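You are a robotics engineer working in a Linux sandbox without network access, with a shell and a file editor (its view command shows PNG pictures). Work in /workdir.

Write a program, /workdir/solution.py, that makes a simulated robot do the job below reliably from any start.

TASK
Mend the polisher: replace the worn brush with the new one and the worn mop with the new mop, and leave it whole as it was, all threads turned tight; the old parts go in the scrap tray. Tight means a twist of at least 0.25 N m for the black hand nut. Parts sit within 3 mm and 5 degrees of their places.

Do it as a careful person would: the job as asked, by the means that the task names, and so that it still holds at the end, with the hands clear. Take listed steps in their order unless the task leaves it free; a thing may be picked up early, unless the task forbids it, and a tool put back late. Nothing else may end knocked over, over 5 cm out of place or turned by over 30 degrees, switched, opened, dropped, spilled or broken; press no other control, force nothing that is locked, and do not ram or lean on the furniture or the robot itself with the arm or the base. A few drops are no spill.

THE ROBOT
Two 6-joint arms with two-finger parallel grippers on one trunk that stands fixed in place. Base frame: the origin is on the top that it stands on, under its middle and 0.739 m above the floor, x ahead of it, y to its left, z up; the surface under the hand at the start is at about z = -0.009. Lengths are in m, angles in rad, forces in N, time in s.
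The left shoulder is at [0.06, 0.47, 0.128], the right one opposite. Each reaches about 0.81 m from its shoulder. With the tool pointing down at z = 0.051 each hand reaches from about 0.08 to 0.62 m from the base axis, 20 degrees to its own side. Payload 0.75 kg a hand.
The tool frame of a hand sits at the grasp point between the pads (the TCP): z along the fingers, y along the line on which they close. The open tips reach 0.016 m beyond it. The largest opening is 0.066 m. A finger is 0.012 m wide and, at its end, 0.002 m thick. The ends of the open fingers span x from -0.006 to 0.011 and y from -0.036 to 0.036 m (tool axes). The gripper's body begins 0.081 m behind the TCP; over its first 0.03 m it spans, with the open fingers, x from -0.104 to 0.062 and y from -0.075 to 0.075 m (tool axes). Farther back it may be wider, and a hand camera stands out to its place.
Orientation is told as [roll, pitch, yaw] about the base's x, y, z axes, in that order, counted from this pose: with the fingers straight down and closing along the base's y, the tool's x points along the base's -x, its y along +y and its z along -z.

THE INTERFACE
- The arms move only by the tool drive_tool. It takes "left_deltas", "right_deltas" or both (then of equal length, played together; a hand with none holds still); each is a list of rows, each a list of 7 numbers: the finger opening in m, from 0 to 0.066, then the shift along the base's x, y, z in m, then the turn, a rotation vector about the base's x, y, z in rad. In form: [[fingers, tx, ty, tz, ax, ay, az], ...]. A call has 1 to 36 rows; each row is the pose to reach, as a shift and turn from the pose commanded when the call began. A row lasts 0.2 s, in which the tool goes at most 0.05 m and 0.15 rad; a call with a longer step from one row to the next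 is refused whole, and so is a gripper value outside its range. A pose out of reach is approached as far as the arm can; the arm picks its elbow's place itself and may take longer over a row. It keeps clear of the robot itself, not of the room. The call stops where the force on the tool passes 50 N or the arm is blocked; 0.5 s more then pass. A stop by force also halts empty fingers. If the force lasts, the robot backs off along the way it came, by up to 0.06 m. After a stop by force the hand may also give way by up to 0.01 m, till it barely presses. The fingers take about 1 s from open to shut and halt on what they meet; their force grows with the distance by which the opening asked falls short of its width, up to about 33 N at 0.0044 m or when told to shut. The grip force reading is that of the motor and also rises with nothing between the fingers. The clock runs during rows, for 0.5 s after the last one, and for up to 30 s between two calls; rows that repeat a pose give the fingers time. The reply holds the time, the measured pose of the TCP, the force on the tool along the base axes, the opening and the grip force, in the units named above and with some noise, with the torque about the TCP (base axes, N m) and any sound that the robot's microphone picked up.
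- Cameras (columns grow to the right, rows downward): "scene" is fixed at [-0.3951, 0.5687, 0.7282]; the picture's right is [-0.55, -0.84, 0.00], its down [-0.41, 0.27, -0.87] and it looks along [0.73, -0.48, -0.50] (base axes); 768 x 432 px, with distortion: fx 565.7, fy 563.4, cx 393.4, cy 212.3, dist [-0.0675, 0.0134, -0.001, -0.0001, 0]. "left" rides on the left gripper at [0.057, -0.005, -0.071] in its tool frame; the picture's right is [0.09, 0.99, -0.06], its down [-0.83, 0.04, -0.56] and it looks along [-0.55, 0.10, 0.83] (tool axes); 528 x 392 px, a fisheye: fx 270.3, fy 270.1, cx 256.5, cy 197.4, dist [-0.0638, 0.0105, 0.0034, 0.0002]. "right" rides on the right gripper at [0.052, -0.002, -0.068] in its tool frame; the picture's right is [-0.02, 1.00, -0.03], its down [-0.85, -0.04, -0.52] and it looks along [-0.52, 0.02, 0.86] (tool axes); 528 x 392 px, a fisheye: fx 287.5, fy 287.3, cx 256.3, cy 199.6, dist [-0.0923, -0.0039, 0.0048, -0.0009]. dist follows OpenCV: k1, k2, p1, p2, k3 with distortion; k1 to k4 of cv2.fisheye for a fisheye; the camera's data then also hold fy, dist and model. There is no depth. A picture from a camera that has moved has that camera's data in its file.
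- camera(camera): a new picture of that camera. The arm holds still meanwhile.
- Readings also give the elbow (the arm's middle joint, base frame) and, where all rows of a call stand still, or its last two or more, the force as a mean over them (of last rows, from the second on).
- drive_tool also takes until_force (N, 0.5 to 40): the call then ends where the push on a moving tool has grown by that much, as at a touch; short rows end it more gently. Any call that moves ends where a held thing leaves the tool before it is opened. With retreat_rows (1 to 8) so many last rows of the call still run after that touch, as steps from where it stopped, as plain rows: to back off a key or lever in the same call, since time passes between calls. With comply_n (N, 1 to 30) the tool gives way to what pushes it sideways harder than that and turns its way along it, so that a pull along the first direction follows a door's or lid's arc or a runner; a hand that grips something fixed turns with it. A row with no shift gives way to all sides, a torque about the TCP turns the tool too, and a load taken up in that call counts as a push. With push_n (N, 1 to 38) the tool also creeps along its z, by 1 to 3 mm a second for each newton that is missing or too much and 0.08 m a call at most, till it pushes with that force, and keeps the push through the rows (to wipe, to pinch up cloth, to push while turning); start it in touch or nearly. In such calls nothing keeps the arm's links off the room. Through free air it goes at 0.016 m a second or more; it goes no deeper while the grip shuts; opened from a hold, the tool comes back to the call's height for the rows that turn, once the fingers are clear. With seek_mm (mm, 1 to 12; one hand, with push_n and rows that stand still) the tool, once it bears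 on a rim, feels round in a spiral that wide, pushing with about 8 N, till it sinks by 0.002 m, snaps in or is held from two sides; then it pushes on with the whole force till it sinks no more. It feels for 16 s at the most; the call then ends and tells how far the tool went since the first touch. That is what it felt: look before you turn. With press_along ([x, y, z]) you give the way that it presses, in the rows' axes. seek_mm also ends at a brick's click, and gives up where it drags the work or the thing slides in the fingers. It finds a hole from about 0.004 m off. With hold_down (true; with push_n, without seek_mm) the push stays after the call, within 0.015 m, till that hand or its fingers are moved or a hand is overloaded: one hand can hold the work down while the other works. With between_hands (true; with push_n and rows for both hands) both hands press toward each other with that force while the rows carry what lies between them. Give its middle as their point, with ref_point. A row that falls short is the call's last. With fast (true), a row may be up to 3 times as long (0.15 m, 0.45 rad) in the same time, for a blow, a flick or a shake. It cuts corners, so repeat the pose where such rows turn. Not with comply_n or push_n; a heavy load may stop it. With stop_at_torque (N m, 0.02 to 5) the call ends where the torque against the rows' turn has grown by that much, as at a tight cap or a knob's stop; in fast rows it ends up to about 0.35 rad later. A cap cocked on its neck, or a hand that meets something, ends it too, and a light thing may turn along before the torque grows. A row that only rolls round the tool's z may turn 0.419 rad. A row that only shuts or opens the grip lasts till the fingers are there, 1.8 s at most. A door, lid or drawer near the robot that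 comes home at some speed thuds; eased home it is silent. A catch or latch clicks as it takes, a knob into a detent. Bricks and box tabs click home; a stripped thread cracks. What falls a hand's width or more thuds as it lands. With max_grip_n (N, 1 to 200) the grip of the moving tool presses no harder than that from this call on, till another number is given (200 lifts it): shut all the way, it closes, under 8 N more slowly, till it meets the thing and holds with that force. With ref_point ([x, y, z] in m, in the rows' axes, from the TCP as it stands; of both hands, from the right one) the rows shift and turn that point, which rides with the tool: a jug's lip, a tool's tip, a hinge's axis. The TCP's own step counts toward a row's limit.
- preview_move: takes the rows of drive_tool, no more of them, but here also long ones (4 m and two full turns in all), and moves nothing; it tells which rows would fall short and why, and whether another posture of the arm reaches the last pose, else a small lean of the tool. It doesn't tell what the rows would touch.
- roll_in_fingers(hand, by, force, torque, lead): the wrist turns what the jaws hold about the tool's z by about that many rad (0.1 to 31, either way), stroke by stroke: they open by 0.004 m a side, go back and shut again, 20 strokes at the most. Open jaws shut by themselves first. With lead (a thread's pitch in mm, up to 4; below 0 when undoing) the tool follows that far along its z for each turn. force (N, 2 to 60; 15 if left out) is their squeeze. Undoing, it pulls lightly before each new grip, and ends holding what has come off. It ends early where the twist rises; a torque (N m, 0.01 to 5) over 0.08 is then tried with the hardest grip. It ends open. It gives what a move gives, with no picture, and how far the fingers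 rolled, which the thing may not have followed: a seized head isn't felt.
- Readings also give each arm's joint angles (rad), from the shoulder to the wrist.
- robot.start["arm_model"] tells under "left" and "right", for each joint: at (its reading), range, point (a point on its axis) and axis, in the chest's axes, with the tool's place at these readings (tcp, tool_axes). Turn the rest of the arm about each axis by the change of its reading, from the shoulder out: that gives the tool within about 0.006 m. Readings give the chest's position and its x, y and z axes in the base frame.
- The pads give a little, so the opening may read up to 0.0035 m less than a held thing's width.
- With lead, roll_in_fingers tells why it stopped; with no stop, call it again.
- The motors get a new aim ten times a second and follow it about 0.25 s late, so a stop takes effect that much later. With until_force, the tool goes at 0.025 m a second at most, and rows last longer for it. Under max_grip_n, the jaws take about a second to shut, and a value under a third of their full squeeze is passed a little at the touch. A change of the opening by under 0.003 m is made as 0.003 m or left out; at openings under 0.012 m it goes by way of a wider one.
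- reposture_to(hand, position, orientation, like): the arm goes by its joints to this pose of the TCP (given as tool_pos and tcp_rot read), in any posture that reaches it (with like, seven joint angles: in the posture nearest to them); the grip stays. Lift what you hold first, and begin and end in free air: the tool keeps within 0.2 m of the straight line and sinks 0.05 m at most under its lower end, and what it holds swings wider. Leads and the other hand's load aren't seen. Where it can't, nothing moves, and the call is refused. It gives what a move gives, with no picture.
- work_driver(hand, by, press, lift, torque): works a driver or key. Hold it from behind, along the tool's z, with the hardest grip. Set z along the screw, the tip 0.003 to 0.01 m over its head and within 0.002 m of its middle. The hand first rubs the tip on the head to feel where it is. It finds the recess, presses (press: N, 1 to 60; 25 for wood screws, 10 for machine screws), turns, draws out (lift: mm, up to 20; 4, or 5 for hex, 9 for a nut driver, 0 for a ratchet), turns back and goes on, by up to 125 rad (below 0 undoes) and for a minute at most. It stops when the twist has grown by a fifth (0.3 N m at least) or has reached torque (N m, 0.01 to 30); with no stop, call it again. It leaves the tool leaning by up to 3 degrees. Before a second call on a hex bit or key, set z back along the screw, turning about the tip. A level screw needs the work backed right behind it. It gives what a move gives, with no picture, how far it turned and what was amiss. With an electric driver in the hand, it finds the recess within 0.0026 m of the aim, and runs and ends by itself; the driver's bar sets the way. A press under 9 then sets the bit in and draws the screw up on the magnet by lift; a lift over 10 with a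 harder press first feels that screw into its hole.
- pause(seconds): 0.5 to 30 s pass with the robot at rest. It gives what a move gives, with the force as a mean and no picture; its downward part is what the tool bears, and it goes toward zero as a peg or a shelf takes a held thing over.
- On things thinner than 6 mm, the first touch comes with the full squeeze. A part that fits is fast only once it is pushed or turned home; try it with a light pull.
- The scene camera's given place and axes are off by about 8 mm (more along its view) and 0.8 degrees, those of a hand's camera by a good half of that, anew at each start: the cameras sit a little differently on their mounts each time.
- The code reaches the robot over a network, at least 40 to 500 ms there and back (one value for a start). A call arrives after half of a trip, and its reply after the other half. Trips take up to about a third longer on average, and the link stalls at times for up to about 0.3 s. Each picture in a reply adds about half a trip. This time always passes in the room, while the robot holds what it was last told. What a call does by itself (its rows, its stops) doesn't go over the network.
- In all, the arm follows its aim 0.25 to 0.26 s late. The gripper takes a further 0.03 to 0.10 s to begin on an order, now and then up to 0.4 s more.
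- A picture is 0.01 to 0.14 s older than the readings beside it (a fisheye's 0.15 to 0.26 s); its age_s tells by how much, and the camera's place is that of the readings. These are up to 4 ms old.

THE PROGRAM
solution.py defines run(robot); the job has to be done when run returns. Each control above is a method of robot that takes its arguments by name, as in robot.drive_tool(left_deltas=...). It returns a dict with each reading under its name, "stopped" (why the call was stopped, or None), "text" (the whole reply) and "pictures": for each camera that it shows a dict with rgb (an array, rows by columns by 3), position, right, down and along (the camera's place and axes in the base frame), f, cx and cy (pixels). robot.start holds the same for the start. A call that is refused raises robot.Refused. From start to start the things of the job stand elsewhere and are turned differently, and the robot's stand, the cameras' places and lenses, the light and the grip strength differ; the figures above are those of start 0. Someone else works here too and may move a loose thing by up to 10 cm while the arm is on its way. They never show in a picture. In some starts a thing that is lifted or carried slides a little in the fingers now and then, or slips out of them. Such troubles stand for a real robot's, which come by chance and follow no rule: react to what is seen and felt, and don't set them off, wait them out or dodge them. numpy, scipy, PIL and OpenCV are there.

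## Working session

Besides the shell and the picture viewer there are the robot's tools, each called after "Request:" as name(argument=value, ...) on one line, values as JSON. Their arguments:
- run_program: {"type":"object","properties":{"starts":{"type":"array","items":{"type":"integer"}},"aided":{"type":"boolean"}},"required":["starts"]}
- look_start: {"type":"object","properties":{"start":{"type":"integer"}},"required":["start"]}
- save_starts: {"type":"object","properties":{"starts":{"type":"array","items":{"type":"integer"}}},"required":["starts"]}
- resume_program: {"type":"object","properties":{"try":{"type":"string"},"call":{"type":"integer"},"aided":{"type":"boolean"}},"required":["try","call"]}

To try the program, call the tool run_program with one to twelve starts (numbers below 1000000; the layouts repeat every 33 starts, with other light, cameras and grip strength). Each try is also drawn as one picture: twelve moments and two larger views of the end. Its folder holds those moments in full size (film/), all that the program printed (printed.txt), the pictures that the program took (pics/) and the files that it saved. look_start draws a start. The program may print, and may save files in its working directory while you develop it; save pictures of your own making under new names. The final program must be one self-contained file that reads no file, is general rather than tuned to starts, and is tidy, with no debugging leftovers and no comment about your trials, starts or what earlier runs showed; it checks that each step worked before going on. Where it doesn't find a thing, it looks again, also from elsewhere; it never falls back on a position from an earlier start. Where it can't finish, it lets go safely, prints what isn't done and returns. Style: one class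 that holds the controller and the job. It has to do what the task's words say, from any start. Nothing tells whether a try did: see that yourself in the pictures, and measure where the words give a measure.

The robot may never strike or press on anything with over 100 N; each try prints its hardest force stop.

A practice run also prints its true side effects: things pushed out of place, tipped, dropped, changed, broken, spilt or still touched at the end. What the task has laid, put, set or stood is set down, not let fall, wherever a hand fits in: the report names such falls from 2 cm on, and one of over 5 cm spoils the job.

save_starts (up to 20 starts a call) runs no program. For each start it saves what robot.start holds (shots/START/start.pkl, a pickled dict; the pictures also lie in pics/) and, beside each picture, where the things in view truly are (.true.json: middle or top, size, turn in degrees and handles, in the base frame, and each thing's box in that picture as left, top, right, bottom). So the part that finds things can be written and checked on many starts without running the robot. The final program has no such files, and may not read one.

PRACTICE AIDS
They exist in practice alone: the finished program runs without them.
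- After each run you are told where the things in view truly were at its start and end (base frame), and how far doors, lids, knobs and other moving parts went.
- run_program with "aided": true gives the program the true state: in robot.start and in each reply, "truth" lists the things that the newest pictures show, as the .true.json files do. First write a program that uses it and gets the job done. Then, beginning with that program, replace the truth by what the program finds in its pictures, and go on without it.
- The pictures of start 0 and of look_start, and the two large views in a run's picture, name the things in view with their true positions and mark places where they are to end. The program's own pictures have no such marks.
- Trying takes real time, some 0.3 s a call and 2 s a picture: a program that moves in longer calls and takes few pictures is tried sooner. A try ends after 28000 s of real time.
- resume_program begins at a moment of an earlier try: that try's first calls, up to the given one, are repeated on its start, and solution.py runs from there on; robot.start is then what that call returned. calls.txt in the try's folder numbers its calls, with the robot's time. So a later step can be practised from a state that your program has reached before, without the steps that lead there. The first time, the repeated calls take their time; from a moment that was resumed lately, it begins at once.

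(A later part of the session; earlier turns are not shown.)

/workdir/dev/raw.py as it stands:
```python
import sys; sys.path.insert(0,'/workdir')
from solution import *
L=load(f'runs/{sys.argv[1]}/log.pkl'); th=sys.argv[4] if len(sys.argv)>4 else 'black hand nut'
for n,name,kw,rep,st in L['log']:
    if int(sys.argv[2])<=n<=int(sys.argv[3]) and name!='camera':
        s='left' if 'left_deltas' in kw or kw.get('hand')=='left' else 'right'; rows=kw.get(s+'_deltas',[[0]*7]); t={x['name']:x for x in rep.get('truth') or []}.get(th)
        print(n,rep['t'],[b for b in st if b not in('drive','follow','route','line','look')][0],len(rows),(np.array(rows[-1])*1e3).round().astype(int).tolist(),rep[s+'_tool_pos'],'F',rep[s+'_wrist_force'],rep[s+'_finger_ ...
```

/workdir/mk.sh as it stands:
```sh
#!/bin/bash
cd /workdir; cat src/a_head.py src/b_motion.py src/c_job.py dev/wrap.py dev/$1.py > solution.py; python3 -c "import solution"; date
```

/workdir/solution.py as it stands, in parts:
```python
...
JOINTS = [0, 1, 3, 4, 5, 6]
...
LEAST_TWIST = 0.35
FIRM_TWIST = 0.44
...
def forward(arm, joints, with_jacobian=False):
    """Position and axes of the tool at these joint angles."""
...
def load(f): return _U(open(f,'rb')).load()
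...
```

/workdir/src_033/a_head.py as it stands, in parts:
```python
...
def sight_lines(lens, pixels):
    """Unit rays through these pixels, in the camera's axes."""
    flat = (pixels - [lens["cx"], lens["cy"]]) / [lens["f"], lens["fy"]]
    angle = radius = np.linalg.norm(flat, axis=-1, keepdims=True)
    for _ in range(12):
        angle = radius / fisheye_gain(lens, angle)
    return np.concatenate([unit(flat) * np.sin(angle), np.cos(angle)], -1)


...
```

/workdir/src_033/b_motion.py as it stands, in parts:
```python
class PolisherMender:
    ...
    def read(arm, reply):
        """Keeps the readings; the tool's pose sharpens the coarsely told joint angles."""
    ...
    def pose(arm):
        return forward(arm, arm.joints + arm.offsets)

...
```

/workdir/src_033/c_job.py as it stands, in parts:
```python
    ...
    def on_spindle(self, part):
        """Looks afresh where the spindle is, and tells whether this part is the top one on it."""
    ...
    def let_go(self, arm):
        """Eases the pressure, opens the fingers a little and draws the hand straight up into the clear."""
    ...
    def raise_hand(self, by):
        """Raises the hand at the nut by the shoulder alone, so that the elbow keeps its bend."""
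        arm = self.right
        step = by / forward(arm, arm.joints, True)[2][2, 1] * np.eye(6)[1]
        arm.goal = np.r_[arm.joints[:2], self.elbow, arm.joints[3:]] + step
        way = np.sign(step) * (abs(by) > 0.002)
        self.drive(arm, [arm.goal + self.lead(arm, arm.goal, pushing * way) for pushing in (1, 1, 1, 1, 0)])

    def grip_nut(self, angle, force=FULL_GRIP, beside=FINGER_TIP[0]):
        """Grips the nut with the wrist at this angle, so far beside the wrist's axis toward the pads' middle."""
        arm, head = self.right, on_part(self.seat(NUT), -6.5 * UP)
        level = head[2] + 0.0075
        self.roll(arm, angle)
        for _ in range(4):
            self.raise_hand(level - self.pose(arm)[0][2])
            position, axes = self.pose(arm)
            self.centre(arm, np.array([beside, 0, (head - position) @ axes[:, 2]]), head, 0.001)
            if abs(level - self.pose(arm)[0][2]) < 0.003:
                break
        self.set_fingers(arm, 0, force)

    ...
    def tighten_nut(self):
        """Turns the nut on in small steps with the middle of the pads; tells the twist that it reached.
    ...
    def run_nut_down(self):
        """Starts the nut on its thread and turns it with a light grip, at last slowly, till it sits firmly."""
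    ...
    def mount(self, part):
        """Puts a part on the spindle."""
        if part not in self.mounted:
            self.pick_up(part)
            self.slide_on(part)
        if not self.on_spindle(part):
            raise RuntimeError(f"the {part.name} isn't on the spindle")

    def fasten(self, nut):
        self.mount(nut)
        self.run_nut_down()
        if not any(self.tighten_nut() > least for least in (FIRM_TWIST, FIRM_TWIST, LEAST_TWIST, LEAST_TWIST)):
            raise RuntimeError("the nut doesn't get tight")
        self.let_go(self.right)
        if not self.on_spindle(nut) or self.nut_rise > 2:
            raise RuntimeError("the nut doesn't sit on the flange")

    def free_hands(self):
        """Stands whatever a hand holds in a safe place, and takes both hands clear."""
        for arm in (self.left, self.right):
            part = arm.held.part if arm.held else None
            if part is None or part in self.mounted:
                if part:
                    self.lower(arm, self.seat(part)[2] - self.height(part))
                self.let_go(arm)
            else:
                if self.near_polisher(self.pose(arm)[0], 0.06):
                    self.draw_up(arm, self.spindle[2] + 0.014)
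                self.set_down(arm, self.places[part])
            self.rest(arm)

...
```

```bash
cd /workdir && cat > dev/rh.py <<'E'
import sys,glob; sys.path.insert(0,'/workdir')
from solution import *
for run in sorted(sum((glob.glob(f'runs/{g}_*') for g in sys.argv[1:]),[])):
    L=load(run+'/log.pkl'); a=L['state']['right']; V={v['n']:v for v in L['views']}; sp=None; prev=None; rows=[]; cnt=[]; c=0; fin=[]
    for n,name,kw,rep,st in L['log']:
        if n in V: sp=V[n]['spindle']
        if 'right_tool_pos' not in rep: continue
        T={x['name']:x for x in rep.get('truth') or []}
        if 'black hand nut' not in T or 'black disc brush' not in T or sp is None: continue
        q=np.array(rep['right_joint angles'])[JOINTS]; p,R=forward(a,q+a.offsets); s=sp[6]
        dz=sp[2]-(T['black disc brush']['foot_top_z'][1]+.0905*s)
        e=1e3*(p[2]-(T['black hand nut']['foot_top_z'][1]+dz-.0065*s)-.0075)
        if 'grip_nut' in st and 'raise_hand' in st: rows.append((prev,e)); c+=1
        if 'grip_nut' in st and 'set_fingers' in st: cnt.append(c); c=0; fin.append((prev,e))
        prev=e
    r=np.array(rows); big=np.abs(r[:,0])>3.5; f=np.array(fin)
    print(run[5:],'tries',np.bincount(cnt)[1:],'up: n',(big&(r[:,0]<0)).sum(),'from %.1f to %.1f sd %.1f'%(r[big&(r[:,0]<0),0].mean(),r[big&(r[:,0]<0),1].mean(),r[big&(r[:,0]<0),1].std()),'down: n',(big&(r[:,0]>0)).sum(),'from %.1f to %.1f sd %.1f'%(r[big&(r[:,0]>0),0].mean(),r[big&(r[:,0]>0),1].mean(),r[big&(r[:,0]>0),1].std()),'small sd %.1f'%(r[~big,1]-r[~big,0]).std(),'at grip',np.percentile(f[:,0],[0,50,100]).round(),np.percentile(f[:,1],[0,50,100]).round())
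E
python3 dev/rh.py 033 2>/dev/null
```

```text
033_start100 tries [11  4  4  2] up: n 14 from -5.3 to 0.4 sd 3.7 down: n 7 from 6.7 to 0.2 sd 2.7 small sd 3.2 at grip [-3. -0.  3.] [-4. -1.  3.]
033_start114 tries [19  9  3  1] up: n 6 from -4.3 to 2.7 sd 2.1 down: n 18 from 5.2 to 2.0 sd 2.5 small sd 3.6 at grip [-2.  1.  5.] [-3.  1.  6.]
033_start116 tries [20 13  1  1] up: n 26 from -7.1 to -2.7 sd 4.1 down: n 3 from 5.7 to -1.1 sd 1.8 small sd 3.7 at grip [-7. -1.  2.] [-4. -1.  4.]
033_start122 tries [23 13  2  3] up: n 19 from -5.9 to -4.0 sd 2.8 down: n 9 from 4.7 to -0.1 sd 3.2 small sd 3.2 at grip [-4.  1.  3.] [-7.  0.  6.]
033_start128 tries [18  5  4  5] up: n 22 from -7.2 to 1.3 sd 4.0 down: n 12 from 6.1 to -4.1 sd 3.1 small sd 5.7 at grip [-12.  -1.   4.] [-11.  -1.   5.]
033_start129 tries [17  3  2  1] up: n 5 from -4.7 to -1.0 sd 2.1 down: n 9 from 5.2 to 0.2 sd 2.4 small sd 3.3 at grip [-2.  1.  4.] [-4.  1.  3.]
033_start131 tries [16 10  4  5] up: n 26 from -5.8 to 0.2 sd 4.3 down: n 20 from 5.2 to -1.4 sd 2.8 small sd 3.7 at grip [-5. -0.  3.] [-6. -0.  4.]
033_start99 tries [21  6  1  3] up: n 14 from -5.5 to -1.8 sd 4.8 down: n 9 from 6.4 to 2.9 sd 2.8 small sd 3.2 at grip [-3.  0.  6.] [-5. -0.  6.]
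```

```bash
cd /workdir && awk '$1>=385 && $1<=440' runs/033_start99/notes.txt | cut -c1-230 | head -24; python3 dev/raw.py 033_start99 392 403 'new brush' | cut -c1-200
```

```text
389 552.4 lying new brush [0.2475 0.1601 0.0382 0.     0.    ] 0.8 [0.406] ([0.254, 0.159, 0.018], [0.0, 0.035], 169.0, 0)
395 566.2 lying new brush [ 0.2469  0.1584  0.0367  0.     -0.    ] 0.77 [0.3789] ([0.254, 0.159, 0.018], [0.0, 0.035], 169.0, 0)
395 566.2 twin worn brush [ 0.2469  0.1584  0.0369 -0.     -0.    ] 0.66 [0.] ([0.319, -0.296, 0.022], [0.004, 0.039], -115.0, 0)
400 573.3 grasp p [0.2467 0.159  0.0415] e [-0.4  0.7 -0.1] [-0.1 -0.1 -0.1] F [ 0.6 -0.9  4. ] T [ 0.27  0.09 -0.06] gap 0.046 [0.318, 0.229, 0.018] [0.0, 0.035] 170.0 0
401 574.7 TROUBLE the fingers didn't get the new brush
401 574.7 CHECKPOINT trouble 09:25:53
415 594.3 stack [0.3386 0.0121 0.2091 1.0299] [(1, 0.53, 0.0), (2, 0.32, 0.0)] rise nan
422 606.6 spot [ 0.128   0.01   -0.0098] 0.017697684081704572 False
428 614.0 lying new brush [ 0.2708  0.1482  0.0307 -0.1087 -0.1508] 0.08 [-0.0138] ([0.318, 0.229, 0.018], [0.0, 0.035], 170.0, 0)
428 614.0 lying new brush [ 0.3049  0.226   0.0326  0.1087 -0.2007] 0.2 [0.2589] ([0.318, 0.229, 0.018], [0.0, 0.035], 170.0, 0)
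434 622.9 lying new brush [0.3104 0.23   0.0374 0.     0.    ] 0.8 [0.4197] ([0.318, 0.229, 0.018], [0.0, 0.035], 170.0, 0)
440 636.0 lying new brush [ 0.3105  0.2291  0.0374  0.     -0.    ] 0.78 [0.4029] ([0.318, 0.229, 0.018], [0.0, 0.035], 170.0, 0)
440 636.0 twin worn brush [ 0.3105  0.2292  0.0376  0.     -0.    ] 0.61 [0.] ([0.319, -0.296, 0.022], [0.004, 0.039], -115.0, 0)
393 564.6 roll 5 [66, 0, 0, 0, -226, 394, 1435] [0.251, 0.1503, 0.0887] F [0.7, -1.3, 2.8] 0.066 0.0 ([0.254, 0.159, 0.018], 0) []
395 566.2 roll 3 [66, 0, 0, 0, 113, -198, -720] [0.2506, 0.1501, 0.0886] F [-0.7, -0.1, 0.2] 0.066 0.1 ([0.254, 0.159, 0.018], 0) []
396 567.9 travel 4 [46, 0, -1, -19, -7, 7, 23] [0.2511, 0.1491, 0.0723] F [0.7, -1.0, 4.0] 0.046 0.1 ([0.294, 0.202, 0.018], 0) []
397 569.4 reach_down 4 [46, -1, 0, -12, 2, -2, -8] [0.2513, 0.1492, 0.0593] F [0.8, -0.9, 4.5] 0.046 0.0 ([0.318, 0.229, 0.018], 0) []
398 571.1 shift 5 [46, 0, 0, -15, -2, -2, 1] [0.2515, 0.1487, 0.0448] F [1.1, -0.6, 4.6] 0.046 0.0 ([0.318, 0.229, 0.018], 0) []
399 572.2 centre 2 [46, -1, 1, 0, 6, 4, 0] [0.2503, 0.1509, 0.0426] F [1.8, -1.6, 2.2] 0.046 0.0 ([0.318, 0.229, 0.018], 0) []
400 573.3 shift 2 [46, 0, 0, -3, -1, -1, 0] [0.2501, 0.1508, 0.0411] F [0.6, -0.9, 4.0] 0.046 0.0 ([0.318, 0.229, 0.018], 0) []
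401 574.7 set_fingers 1 [0, 0, 0, 0, 0, 0, 0] [0.2496, 0.1512, 0.0396] F [-0.1, 0.7, 2.1] 0.0 24.0 ([0.318, 0.229, 0.018], 0) []
402 575.6 bear 1 [0, 2, -2, 4, -7, -8, 4] [0.2493, 0.1511, 0.0396] F [-1.9, 3.5, -2.3] 0.0 23.7 ([0.318, 0.229, 0.018], 0) []
403 576.9 set_fingers 1 [39, 0, 0, 0, 0, 0, 0] [0.2492, 0.151, 0.0396] F [-2.6, 2.5, -1.5] 0.0389 0.1 ([0.318, 0.229, 0.018], 0) []
```

```bash
cd /workdir && python3 - <<'E'
import re
p='src/c_job.py'; s=open(p).read()
old="""        for _ in range(4):
            self.raise_hand(level - self.pose(arm)[0][2])
"""
new="""        for _ in range(12):
            self.raise_hand(0.8 * (level - self.pose(arm)[0][2]))
"""
if old in s:
    s=s.replace(old,new); open(p,'w').write(s); print('edited')
else: print('already' if new in s else 'MISSING')
E
cat > final.sh <<'E'
#!/bin/bash
cd /workdir; cat src/a_head.py src/b_motion.py src/c_job.py | grep -v '#D$' > solution.py; python3 -c "import solution"; wc -l solution.py; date
E
chmod +x final.sh; ./final.sh; grep -nE 'self\.(note|show|check)\(|NAMES|truth|imwrite|_tb|self\.bare' solution.py; awk 'length>120{print FILENAME": "FNR}' solution.py; python3 -m pyflakes solution.py 2>&1 | head; python3 -m pycodestyle --max-line-length=120 solution.py 2>&1 | head
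python3 - <<'E'
import re,ast
s=open('/workdir/solution.py').read(); t=ast.parse(s)
names=[n.name for n in ast.walk(t) if isinstance(n,(ast.FunctionDef,ast.ClassDef))]+[x.id for n in t.body if isinstance(n,ast.Assign) for x in n.targets if isinstance(x,ast.Name)]
print('unused:',[n for n in names if len(re.findall(r'\b'+n+r'\b',s))<2])
E
sed -n '445,456p;722,730p' solution.py
```

```text
edited
1350 solution.py
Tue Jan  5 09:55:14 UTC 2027
python3.13: No module named pyflakes
python3.13: No module named pycodestyle
unused: ['__init__']
    """How crisp an edge the picture shows at each point of a grid, or -1 where it shows nothing."""
    colours, shown = plan_view(view, ground)
    shade = np.log(colours + 6)
    detail = np.linalg.norm(cv2.GaussianBlur(shade, (0, 0), 0.6) - cv2.GaussianBlur(shade, (0, 0), 1.3), axis=2)
    return np.where(cv2.erode(shown * 1.0, np.ones((9, 9))), cv2.GaussianBlur(detail, (0, 0), 0.8), -1)


class PolisherMender:
    """The arms' controller and the job. Poses are true ones, in the calibrated frame of their arm."""

    def __init__(self, robot):
        self.robot = robot
            raise RuntimeError(f"the {arm.side} arm's pictures don't agree with each other")
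        arm.offsets, arm.camera = unpack(values)
        arm.limits = arm.limits + arm.offsets[:, None]
        return [self.place_view(arm, view) for view in views]

    def calibrate_round(self, arm, point):
        """Calibrates the arm on pictures taken from all round a point; returns them."""
        heading, views = self.heading(arm, point), []
        for back, aside, above, lean, roll in [
```

Request:
run_program(starts=[201,202,203,204,205,206,207,208,209,210,211,212])

```text
start 201: the program ran to its end; ended at 1030 s after 735 calls; force stops 0; side effects: none; picture: runs/034_start201/film.png
truly, at the start (base frame, m): black disc brush middle [0.374, -0.118, 0.098], turned -82.0 degrees; new brush middle [0.29, 0.093, 0.019], turned 167.0 degrees; new mop middle [0.461, 0.296, 0.016], turned 174.0 degrees; steel flange middle [0.374, -0.118, 0.182], turned -82.0 degrees; black hand nut middle [0.374, -0.118, 0.197], turned -82.0 degrees; worn brush middle [0.374, -0.118, 0.131], turned -82.0 degrees; worn mop middle [0.374, -0.118, 0.162], turned -82.0 degrees; scrap top [0.349, -0.405, 0.006], turned -99.0 degrees; shoe polisher middle [0.374, -0.118, 0.102], turned -82.0 degrees; polisher work board middle [0.351, -0.097, -0.002], turned -92.0 degrees; scrap tray middle [0.349, -0.405, 0.016], turned -99.0 degrees
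truly, at the end (base frame, m): black disc brush middle [0.373, -0.118, 0.098], turned -82.0 degrees; new brush middle [0.373, -0.118, 0.131], turned 115.0 degrees; new mop middle [0.373, -0.119, 0.161], turned 86.0 degrees; steel flange middle [0.373, -0.118, 0.182], turned -84.0 degrees; black hand nut middle [0.373, -0.118, 0.197], turned -131.0 degrees; worn brush middle [0.301, -0.403, 0.022], turned -113.0 degrees; worn mop middle [0.401, -0.411, 0.02], turned -121.0 degrees; scrap top [0.349, -0.405, 0.006], turned -99.0 degrees; scrap tray middle [0.349, -0.405, 0.016], turned -99.0 degrees; shoe polisher middle [0.373, -0.118, 0.102], turned -82.0 degrees; polisher work board middle [0.351, -0.097, -0.002], turned -92.0 degrees; polisher leaflet middle [0.628, 0.186, 0.126], turned -92.0 degrees
The polisher is mended.

start 202: the program ran to its end; ended at 1251 s after 784 calls; force stops 0; side effects: none; picture: runs/034_start202/film.png
truly, at the start (base frame, m): black disc brush middle [0.361, -0.009, 0.097], turned -93.0 degrees; new brush middle [0.324, 0.136, 0.02], turned 80.0 degrees; new mop middle [0.285, 0.419, 0.009], turned 98.0 degrees; steel flange middle [0.361, -0.009, 0.179], turned -93.0 degrees; black hand nut middle [0.361, -0.009, 0.196], turned 22.0 degrees; worn brush middle [0.361, -0.009, 0.129], turned -93.0 degrees; worn mop middle [0.361, -0.009, 0.159], turned -93.0 degrees; scrap top [0.32, -0.308, 0.008], turned 82.0 degrees; scrap tray middle [0.32, -0.308, 0.018], turned 82.0 degrees; shoe polisher middle [0.361, -0.009, 0.101], turned -93.0 degrees; polisher work board middle [0.351, -0.009, 0.0], turned -93.0 degrees
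truly, at the end (base frame, m): black disc brush middle [0.361, -0.009, 0.097], turned -93.0 degrees; new brush middle [0.361, -0.01, 0.129], turned 33.0 degrees; new mop middle [0.361, -0.01, 0.159], turned 9.0 degrees; steel flange middle [0.36, -0.009, 0.179], turned -102.0 degrees; black hand nut middle [0.36, -0.009, 0.194], turned -72.0 degrees; worn brush middle [0.268, -0.292, 0.024], turned -70.0 degrees; worn mop middle [0.378, -0.323, 0.022], turned -130.0 degrees; scrap top [0.32, -0.308, 0.008], turned 82.0 degrees; scrap tray middle [0.32, -0.308, 0.018], turned 82.0 degrees; polisher leaflet middle [0.623, 0.242, 0.128], turned -93.0 degrees
The polisher is mended.

start 203: the program ran to its end; ended at 1394 s after 905 calls; force stops 0; side effects: none; picture: runs/034_start203/film.png
truly, at the start (base frame, m): black disc brush middle [0.379, -0.05, 0.098], turned -101.0 degrees; new brush middle [0.356, 0.173, 0.021], turned 70.0 degrees; new mop middle [0.188, 0.229, 0.014], turned 71.0 degrees; steel flange middle [0.379, -0.05, 0.18], turned -101.0 degrees; black hand nut middle [0.379, -0.05, 0.195], turned -101.0 degrees; worn brush middle [0.379, -0.05, 0.13], turned -101.0 degrees; worn mop middle [0.379, -0.05, 0.16], turned -101.0 degrees; scrap top [0.374, -0.36, 0.009], turned 95.0 degrees; shoe polisher middle [0.379, -0.05, 0.102], turned -101.0 degrees; polisher work board middle [0.368, -0.039, 0.001], turned -85.0 degrees; scrap tray middle [0.374, -0.36, 0.018], turned 95.0 degrees
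truly, at the end (base frame, m): black disc brush middle [0.38, -0.053, 0.098], turned -104.0 degrees; new brush middle [0.38, -0.053, 0.13], turned 8.0 degrees; new mop middle [0.38, -0.053, 0.16], turned 27.0 degrees; steel flange middle [0.38, -0.053, 0.18], turned -105.0 degrees; black hand nut middle [0.38, -0.053, 0.194], turned -122.0 degrees; worn brush middle [0.325, -0.355, 0.025], turned -134.0 degrees; worn mop middle [0.431, -0.36, 0.023], turned -138.0 degrees; scrap top [0.375, -0.36, 0.009], turned 95.0 degrees; scrap tray middle [0.375, -0.36, 0.018], turned 95.0 degrees; polisher leaflet middle [0.599, 0.256, 0.129], turned -85.0 degrees; shoe polisher middle [0.38, -0.053, 0.102], turned -104.0 degrees
Trouble: the fingers didn't get the new brush.
The polisher is mended.

start 204: the program ran to its end; ended at 1142 s after 819 calls; force stops 0; side effects: none; picture: runs/034_start204/film.png
truly, at the start (base frame, m): black disc brush middle [0.317, -0.058, 0.096], turned -91.0 degrees; new brush middle [0.27, 0.15, 0.016], turned 8.0 degrees; new mop middle [0.285, 0.412, 0.006], turned -17.0 degrees; steel flange middle [0.317, -0.058, 0.18], turned -91.0 degrees; black hand nut middle [0.317, -0.058, 0.195], turned 66.0 degrees; worn brush middle [0.317, -0.058, 0.129], turned -91.0 degrees; worn mop middle [0.317, -0.058, 0.16], turned -91.0 degrees; scrap top [0.316, -0.313, 0.004], turned 89.0 degrees; scrap tray middle [0.316, -0.313, 0.015], turned 89.0 degrees; shoe polisher middle [0.317, -0.058, 0.1], turned -91.0 degrees; polisher work board middle [0.304, -0.038, -0.004], turned -90.0 degrees; polisher leaflet middle [0.566, 0.221, 0.124], turned -91.0 degrees
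truly, at the end (base frame, m): black disc brush middle [0.317, -0.058, 0.096], turned -92.0 degrees; new brush middle [0.317, -0.058, 0.129], turned -23.0 degrees; new mop middle [0.317, -0.058, 0.159], turned -92.0 degrees; steel flange middle [0.317, -0.058, 0.18], turned -101.0 degrees; black hand nut middle [0.317, -0.058, 0.195], turned -173.0 degrees; worn brush middle [0.264, -0.314, 0.021], turned -122.0 degrees; worn mop middle [0.37, -0.315, 0.019], turned -123.0 degrees; scrap top [0.317, -0.313, 0.004], turned 89.0 degrees; scrap tray middle [0.317, -0.313, 0.015], turned 89.0 degrees; polisher leaflet middle [0.566, 0.221, 0.124], turned -91.0 degrees; shoe polisher middle [0.317, -0.058, 0.1], turned -92.0 degrees
The polisher is mended.

start 205: the program ran to its end; ended at 1362 s after 884 calls; force stops 0; side effects: none; picture: runs/034_start205/film.png
truly, at the start (base frame, m): black disc brush middle [0.377, -0.035, 0.096], turned -96.0 degrees; new brush middle [0.334, 0.186, 0.018], turned -169.0 degrees; new mop middle [0.276, 0.291, 0.016], turned 2.0 degrees; steel flange middle [0.377, -0.035, 0.179], turned -96.0 degrees; black hand nut middle [0.377, -0.035, 0.197], turned -29.0 degrees; worn brush middle [0.377, -0.035, 0.129], turned -96.0 degrees; worn mop middle [0.377, -0.035, 0.159], turned -96.0 degrees; scrap top [0.367, -0.324, 0.006], turned 79.0 degrees; scrap tray middle [0.367, -0.324, 0.016], turned 79.0 degrees; shoe polisher middle [0.377, -0.035, 0.1], turned -96.0 degrees; polisher work board middle [0.363, -0.021, -0.003], turned -91.0 degrees
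truly, at the end (base frame, m): black disc brush middle [0.377, -0.035, 0.096], turned -97.0 degrees; new brush middle [0.377, -0.035, 0.129], turned 140.0 degrees; new mop middle [0.377, -0.035, 0.159], turned -60.0 degrees; steel flange middle [0.377, -0.035, 0.179], turned -103.0 degrees; black hand nut middle [0.377, -0.035, 0.194], turned -42.0 degrees; worn brush middle [0.32, -0.312, 0.022], turned -123.0 degrees; worn mop middle [0.419, -0.336, 0.02], turned -130.0 degrees; scrap top [0.367, -0.324, 0.006], turned 79.0 degrees; scrap tray middle [0.367, -0.324, 0.016], turned 79.0 degrees; polisher leaflet middle [0.632, 0.263, 0.126], turned -89.0 degrees; shoe polisher middle [0.377, -0.035, 0.1], turned -96.0 degrees
The polisher is mended.

start 206: the program ran to its end; ended at 1210 s after 937 calls; force stops 0; side effects: none; picture: runs/034_start206/film.png
truly, at the start (base frame, m): black disc brush middle [0.336, -0.003, 0.094], turned -88.0 degrees; new brush middle [0.298, 0.193, 0.018], turned -83.0 degrees; new mop middle [0.233, 0.454, 0.007], turned 10.0 degrees; steel flange middle [0.336, -0.003, 0.176], turned -88.0 degrees; black hand nut middle [0.336, -0.003, 0.19], turned -88.0 degrees; worn brush middle [0.336, -0.003, 0.126], turned -88.0 degrees; worn mop middle [0.336, -0.003, 0.156], turned -88.0 degrees; scrap top [0.329, -0.297, 0.006], turned 92.0 degrees; scrap tray middle [0.329, -0.297, 0.015], turned 92.0 degrees; shoe polisher middle [0.336, -0.003, 0.098], turned -88.0 degrees; polisher work board middle [0.326, -0.003, -0.003], turned -88.0 degrees; polisher leaflet middle [0.581, 0.325, 0.125], turned -87.0 degrees
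truly, at the end (base frame, m): black disc brush middle [0.336, -0.003, 0.094], turned -90.0 degrees; new brush middle [0.336, -0.003, 0.126], turned -129.0 degrees; new mop middle [0.336, -0.003, 0.155], turned -85.0 degrees; steel flange middle [0.336, -0.003, 0.175], turned -99.0 degrees; black hand nut middle [0.336, -0.003, 0.19], turned -103.0 degrees; worn brush middle [0.279, -0.291, 0.022], turned -75.0 degrees; worn mop middle [0.382, -0.303, 0.02], turned -120.0 degrees; scrap top [0.329, -0.297, 0.006], turned 92.0 degrees; scrap tray middle [0.329, -0.297, 0.015], turned 92.0 degrees; polisher leaflet middle [0.581, 0.325, 0.125], turned -87.0 degrees
The polisher is mended.

start 207: the program ran to its end; ended at 1219 s after 760 calls; force stops 0; side effects: none; picture: runs/034_start207/film.png
truly, at the start (base frame, m): black disc brush middle [0.363, -0.042, 0.109], turned -80.0 degrees; new brush middle [0.237, 0.094, 0.025], turned 147.0 degrees; new mop middle [0.168, 0.251, 0.022], turned 32.0 degrees; steel flange middle [0.363, -0.042, 0.197], turned -80.0 degrees; black hand nut middle [0.363, -0.042, 0.213], turned -80.0 degrees; worn brush middle [0.363, -0.042, 0.143], turned -80.0 degrees; worn mop middle [0.363, -0.042, 0.176], turned -80.0 degrees; scrap top [0.397, -0.34, 0.011], turned 114.0 degrees; scrap tray middle [0.397, -0.34, 0.021], turned 114.0 degrees; polisher leaflet middle [0.579, 0.25, 0.132], turned -82.0 degrees
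truly, at the end (base frame, m): black disc brush middle [0.363, -0.042, 0.109], turned -80.0 degrees; new brush middle [0.363, -0.042, 0.143], turned 104.0 degrees; new mop middle [0.363, -0.042, 0.175], turned -12.0 degrees; steel flange middle [0.363, -0.042, 0.197], turned -59.0 degrees; black hand nut middle [0.363, -0.042, 0.213], turned -161.0 degrees; worn brush middle [0.365, -0.354, 0.029], turned -114.0 degrees; worn mop middle [0.451, -0.313, 0.027], turned -112.0 degrees; scrap top [0.398, -0.339, 0.011], turned 114.0 degrees; scrap tray middle [0.398, -0.339, 0.021], turned 114.0 degrees; polisher leaflet middle [0.579, 0.25, 0.132], turned -82.0 degrees; shoe polisher middle [0.363, -0.042, 0.113], turned -80.0 degrees; polisher work board middle [0.345, -0.05, 0.003], turned -83.0 degrees
The polisher is mended.

start 208: the program ran to its end; ended at 1001 s after 772 calls; force stops 0; side effects: none; picture: runs/034_start208/film.png
truly, at the start (base frame, m): black disc brush middle [0.358, -0.058, 0.1], turned -88.0 degrees; new brush middle [0.375, 0.124, 0.022], turned -8.0 degrees; new mop middle [0.256, 0.234, 0.02], turned 133.0 degrees; steel flange middle [0.358, -0.058, 0.182], turned -88.0 degrees; black hand nut middle [0.358, -0.058, 0.196], turned -88.0 degrees; worn brush middle [0.358, -0.058, 0.132], turned -88.0 degrees; worn mop middle [0.358, -0.058, 0.162], turned -88.0 degrees; scrap top [0.356, -0.335, 0.01], turned 107.0 degrees; shoe polisher middle [0.358, -0.058, 0.104], turned -88.0 degrees; scrap tray middle [0.356, -0.335, 0.02], turned 107.0 degrees; polisher work board middle [0.348, -0.059, 0.001], turned -88.0 degrees; polisher leaflet middle [0.588, 0.25, 0.13], turned -88.0 degrees
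truly, at the end (base frame, m): black disc brush middle [0.358, -0.059, 0.1], turned -88.0 degrees; new brush middle [0.358, -0.058, 0.132], turned -58.0 degrees; new mop middle [0.358, -0.058, 0.161], turned 76.0 degrees; steel flange middle [0.358, -0.058, 0.182], turned -91.0 degrees; black hand nut middle [0.358, -0.059, 0.196], turned -143.0 degrees; worn brush middle [0.31, -0.359, 0.026], turned -118.0 degrees; worn mop middle [0.408, -0.323, 0.024], turned -122.0 degrees; scrap top [0.356, -0.335, 0.01], turned 107.0 degrees; scrap tray middle [0.356, -0.335, 0.02], turned 107.0 degrees; polisher leaflet middle [0.588, 0.25, 0.13], turned -88.0 degrees; shoe polisher middle [0.358, -0.059, 0.104], turned -88.0 degrees; polisher work board middle [0.348, -0.059, 0.001], turned -88.0 degrees
The polisher is mended.

start 209: the program ran to its end; ended at 1451 s after 890 calls; force stops 0; side effects: none; picture: runs/034_start209/film.png
truly, at the start (base frame, m): black disc brush middle [0.348, -0.064, 0.1], turned -92.0 degrees; new brush middle [0.328, 0.132, 0.024], turned -176.0 degrees; new mop middle [0.254, 0.355, 0.017], turned 100.0 degrees; steel flange middle [0.348, -0.064, 0.182], turned -92.0 degrees; black hand nut middle [0.348, -0.064, 0.197], turned 163.0 degrees; worn brush middle [0.348, -0.064, 0.132], turned -92.0 degrees; worn mop middle [0.348, -0.064, 0.162], turned -92.0 degrees; scrap top [0.328, -0.381, 0.012], turned 86.0 degrees; shoe polisher middle [0.348, -0.064, 0.104], turned -92.0 degrees; polisher work board middle [0.338, -0.064, 0.003], turned -92.0 degrees; scrap tray middle [0.328, -0.381, 0.022], turned 86.0 degrees
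truly, at the end (base frame, m): black disc brush middle [0.35, -0.067, 0.1], turned -95.0 degrees; new brush middle [0.35, -0.067, 0.132], turned 118.0 degrees; new mop middle [0.35, -0.067, 0.161], turned 19.0 degrees; steel flange middle [0.35, -0.066, 0.181], turned -107.0 degrees; black hand nut middle [0.35, -0.067, 0.196], turned -64.0 degrees; worn brush middle [0.283, -0.382, 0.028], turned -134.0 degrees; worn mop middle [0.384, -0.385, 0.026], turned -132.0 degrees; scrap top [0.329, -0.38, 0.012], turned 86.0 degrees; scrap tray middle [0.329, -0.38, 0.022], turned 86.0 degrees; shoe polisher middle [0.35, -0.067, 0.104], turned -94.0 degrees; polisher work board middle [0.339, -0.064, 0.003], turned -92.0 degrees; polisher leaflet middle [0.614, 0.158, 0.132], turned -91.0 degrees
The polisher is mended.

start 210: the program ran to its end; ended at 1415 s after 900 calls; force stops 0; side effects: none; picture: runs/034_start210/film.png
truly, at the start (base frame, m): black disc brush middle [0.382, -0.038, 0.105], turned -90.0 degrees; new brush middle [0.356, 0.126, 0.023], turned -103.0 degrees; new mop middle [0.199, 0.384, 0.012], turned -88.0 degrees; steel flange middle [0.382, -0.038, 0.192], turned -90.0 degrees; black hand nut middle [0.382, -0.038, 0.21], turned 141.0 degrees; worn brush middle [0.382, -0.038, 0.139], turned -90.0 degrees; worn mop middle [0.382, -0.038, 0.171], turned -90.0 degrees; scrap top [0.401, -0.337, 0.01], turned 97.0 degrees; scrap tray middle [0.401, -0.337, 0.02], turned 97.0 degrees; polisher leaflet middle [0.579, 0.277, 0.13], turned -83.0 degrees
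truly, at the end (base frame, m): black disc brush middle [0.383, -0.037, 0.105], turned -91.0 degrees; new brush middle [0.383, -0.037, 0.139], turned -156.0 degrees; new mop middle [0.383, -0.037, 0.171], turned -166.0 degrees; steel flange middle [0.383, -0.037, 0.192], turned -92.0 degrees; black hand nut middle [0.383, -0.037, 0.208], turned -10.0 degrees; worn brush middle [0.349, -0.352, 0.027], turned -122.0 degrees; worn mop middle [0.451, -0.328, 0.025], turned -125.0 degrees; scrap top [0.4, -0.336, 0.01], turned 97.0 degrees; scrap tray middle [0.4, -0.336, 0.02], turned 97.0 degrees; polisher leaflet middle [0.579, 0.277, 0.13], turned -83.0 degrees; shoe polisher middle [0.383, -0.037, 0.109], turned -90.0 degrees; polisher work board middle [0.36, -0.047, 0.002], turned -84.0 degrees
The polisher is mended.

start 211: the program ran to its end; ended at 1281 s after 862 calls; force stops 0; side effects: none; picture: runs/034_start211/film.png
truly, at the start (base frame, m): black disc brush middle [0.357, -0.046, 0.103], turned -82.0 degrees; new brush middle [0.297, 0.09, 0.023], turned 128.0 degrees; new mop middle [0.383, 0.4, 0.012], turned -31.0 degrees; steel flange middle [0.357, -0.046, 0.189], turned -82.0 degrees; black hand nut middle [0.357, -0.046, 0.204], turned -82.0 degrees; worn brush middle [0.357, -0.046, 0.137], turned -82.0 degrees; worn mop middle [0.357, -0.046, 0.168], turned -82.0 degrees; scrap top [0.381, -0.35, 0.01], turned 92.0 degrees; scrap tray middle [0.381, -0.35, 0.02], turned 92.0 degrees; polisher leaflet middle [0.599, 0.279, 0.13], turned -85.0 degrees
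truly, at the end (base frame, m): black disc brush middle [0.357, -0.048, 0.103], turned -84.0 degrees; new brush middle [0.357, -0.048, 0.137], turned 68.0 degrees; new mop middle [0.357, -0.048, 0.168], turned -126.0 degrees; steel flange middle [0.357, -0.048, 0.189], turned -85.0 degrees; black hand nut middle [0.357, -0.048, 0.204], turned -113.0 degrees; worn brush middle [0.333, -0.352, 0.027], turned -117.0 degrees; worn mop middle [0.438, -0.353, 0.025], turned -122.0 degrees; scrap top [0.381, -0.351, 0.01], turned 92.0 degrees; scrap tray middle [0.381, -0.351, 0.02], turned 92.0 degrees; polisher leaflet middle [0.599, 0.279, 0.13], turned -85.0 degrees; shoe polisher middle [0.357, -0.048, 0.108], turned -83.0 degrees; polisher work board middle [0.358, -0.056, 0.001], turned -87.0 degrees
The polisher is mended.

start 212: the program ran to its end; ended at 1173 s after 809 calls; force stops 0; side effects: none; picture: runs/034_start212/film.png
truly, at the start (base frame, m): black disc brush middle [0.356, -0.103, 0.096], turned -94.0 degrees; new brush middle [0.301, 0.039, 0.019], turned -79.0 degrees; new mop middle [0.282, 0.221, 0.017], turned 65.0 degrees; steel flange middle [0.356, -0.103, 0.177], turned -94.0 degrees; black hand nut middle [0.356, -0.103, 0.194], turned 54.0 degrees; worn brush middle [0.356, -0.103, 0.128], turned -94.0 degrees; worn mop middle [0.356, -0.103, 0.158], turned -94.0 degrees; scrap top [0.319, -0.411, 0.008], turned 87.0 degrees; shoe polisher middle [0.356, -0.103, 0.1], turned -94.0 degrees; polisher work board middle [0.347, -0.102, -0.001], turned -94.0 degrees; scrap tray middle [0.319, -0.411, 0.018], turned 87.0 degrees
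truly, at the end (base frame, m): black disc brush middle [0.357, -0.105, 0.096], turned -96.0 degrees; new brush middle [0.357, -0.105, 0.128], turned -126.0 degrees; new mop middle [0.357, -0.105, 0.157], turned 4.0 degrees; steel flange middle [0.357, -0.106, 0.177], turned -108.0 degrees; black hand nut middle [0.357, -0.105, 0.192], turned -62.0 degrees; worn brush middle [0.26, -0.405, 0.023], turned -129.0 degrees; worn mop middle [0.365, -0.417, 0.022], turned -137.0 degrees; scrap top [0.32, -0.411, 0.008], turned 87.0 degrees; scrap tray middle [0.32, -0.411, 0.018], turned 87.0 degrees; shoe polisher middle [0.357, -0.105, 0.1], turned -96.0 degrees; polisher work board middle [0.346, -0.103, -0.001], turned -94.0 degrees; polisher leaflet middle [0.629, 0.184, 0.128], turned -95.0 degrees
The polisher is mended.
```

```bash
cd /workdir && cp solution.py solution_034.py && ls runs/034_start206 && tail -42 runs/034_start206/calls.txt | cut -c1-220 | head -16
```

```text
calls.txt
film
film.png
pics
printed.txt
solution.py
896 1168.9 s drive_tool
897 1169.9 s drive_tool
898 1171.5 s drive_tool
899 1172.4 s drive_tool
900 1173.4 s drive_tool
901 1174.5 s drive_tool
902 1175.3 s drive_tool
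903 1176.3 s drive_tool
904 1177.2 s drive_tool
905 1178.2 s drive_tool
906 1179.2 s drive_tool
907 1180.1 s drive_tool
908 1181.1 s drive_tool
909 1182.1 s drive_tool
910 1183.0 s drive_tool
911 1184.0 s drive_tool
```

View /workdir/runs/034_start206/film.png

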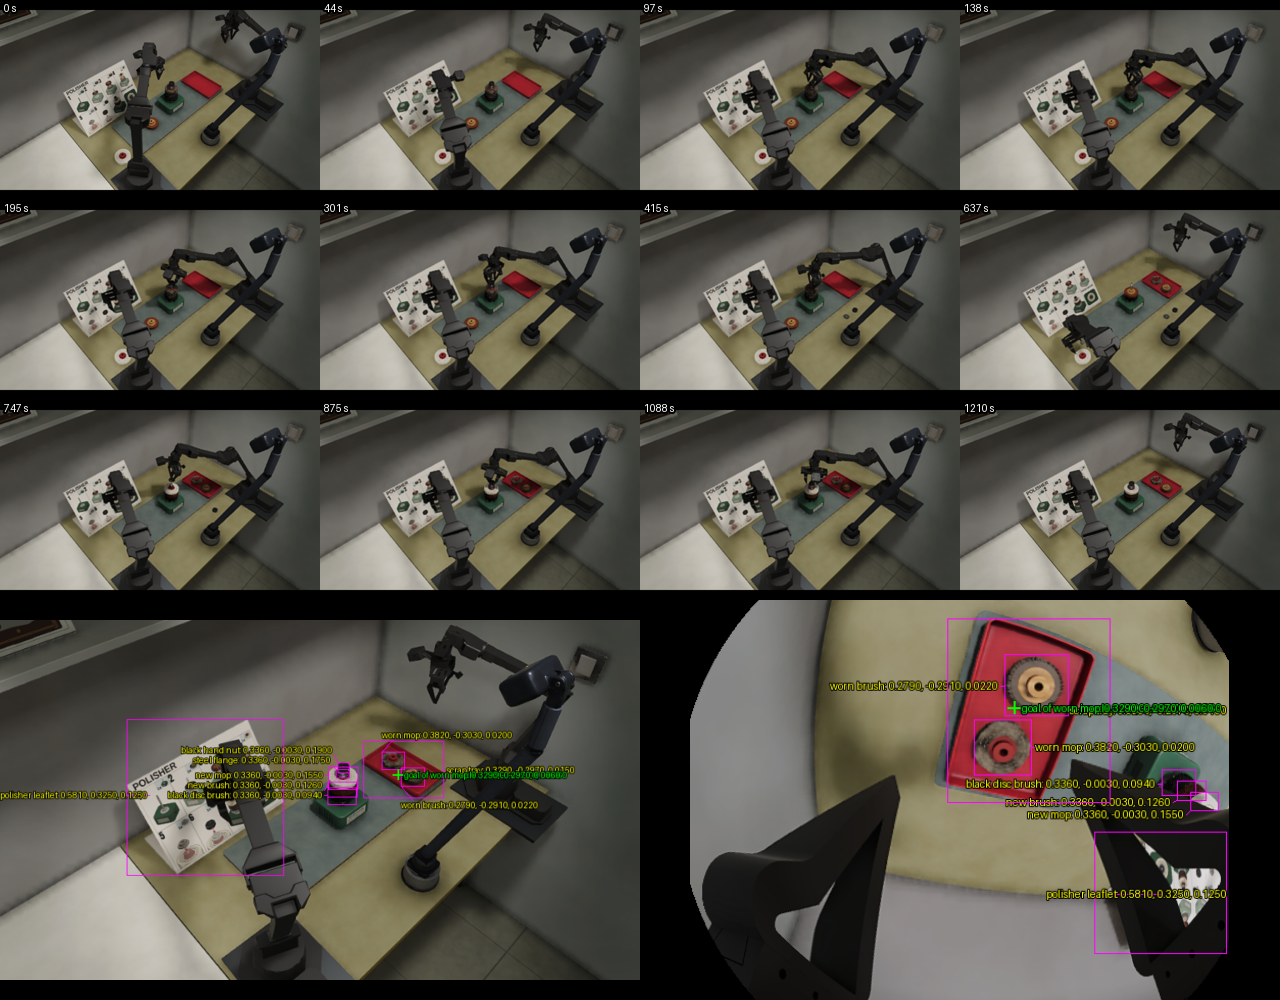

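```bash
cd /workdir && python3 - <<'E'
p='src/c_job.py'; s=open(p).read()
old=s[s.index("    def fasten(self, nut):"):s.index("    def free_hands(self):")]
new='''    def fasten(self, nut):
        """Screws the nut on, and makes sure with a fresh grip that it is tight."""
        self.mount(nut)
        self.run_nut_down()
        for least in (FIRM_TWIST, FIRM_TWIST, LEAST_TWIST, LEAST_TWIST):
            twist = self.tighten_nut()
            if twist > least:
                break
        else:
            raise RuntimeError("the nut doesn't get tight")
        self.let_go(self.right)
        if not self.on_spindle(nut) or self.nut_rise > 2:
            raise RuntimeError("the nut doesn't sit on the flange")
        print(f"The hand nut is tightened with {twist:.2f} N m.")

'''
open(p,'w').write(s.replace(old,new))
E
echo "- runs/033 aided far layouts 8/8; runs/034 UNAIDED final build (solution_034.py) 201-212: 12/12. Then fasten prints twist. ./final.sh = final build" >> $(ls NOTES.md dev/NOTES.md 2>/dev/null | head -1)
./mk.sh x7 && timeout 200 python3 dev/mock.py 7 2>&1 | tail -4; ./final.sh; diff solution.py solution_034.py
```

```text
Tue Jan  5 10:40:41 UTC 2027
The hand nut is tightened with 0.64 N m.
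The polisher is mended.
7 t 907 pics 126 elbow -0.489 on: ['flange', 'hand nut', 'new brush', 'new mop'] rise 0.0 cpu 32
1356 solution.py
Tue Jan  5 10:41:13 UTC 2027
1293d1292
<         """Screws the nut on, and makes sure with a fresh grip that it is tight."""
1296,1300c1295
<         for least in (FIRM_TWIST, FIRM_TWIST, LEAST_TWIST, LEAST_TWIST):
<             twist = self.tighten_nut()
<             if twist > least:
<                 break
<         else:
---
>         if not any(self.tighten_nut() > least for least in (FIRM_TWIST, FIRM_TWIST, LEAST_TWIST, LEAST_TWIST)):
1305d1299
<         print(f"The hand nut is tightened with {twist:.2f} N m.")
```

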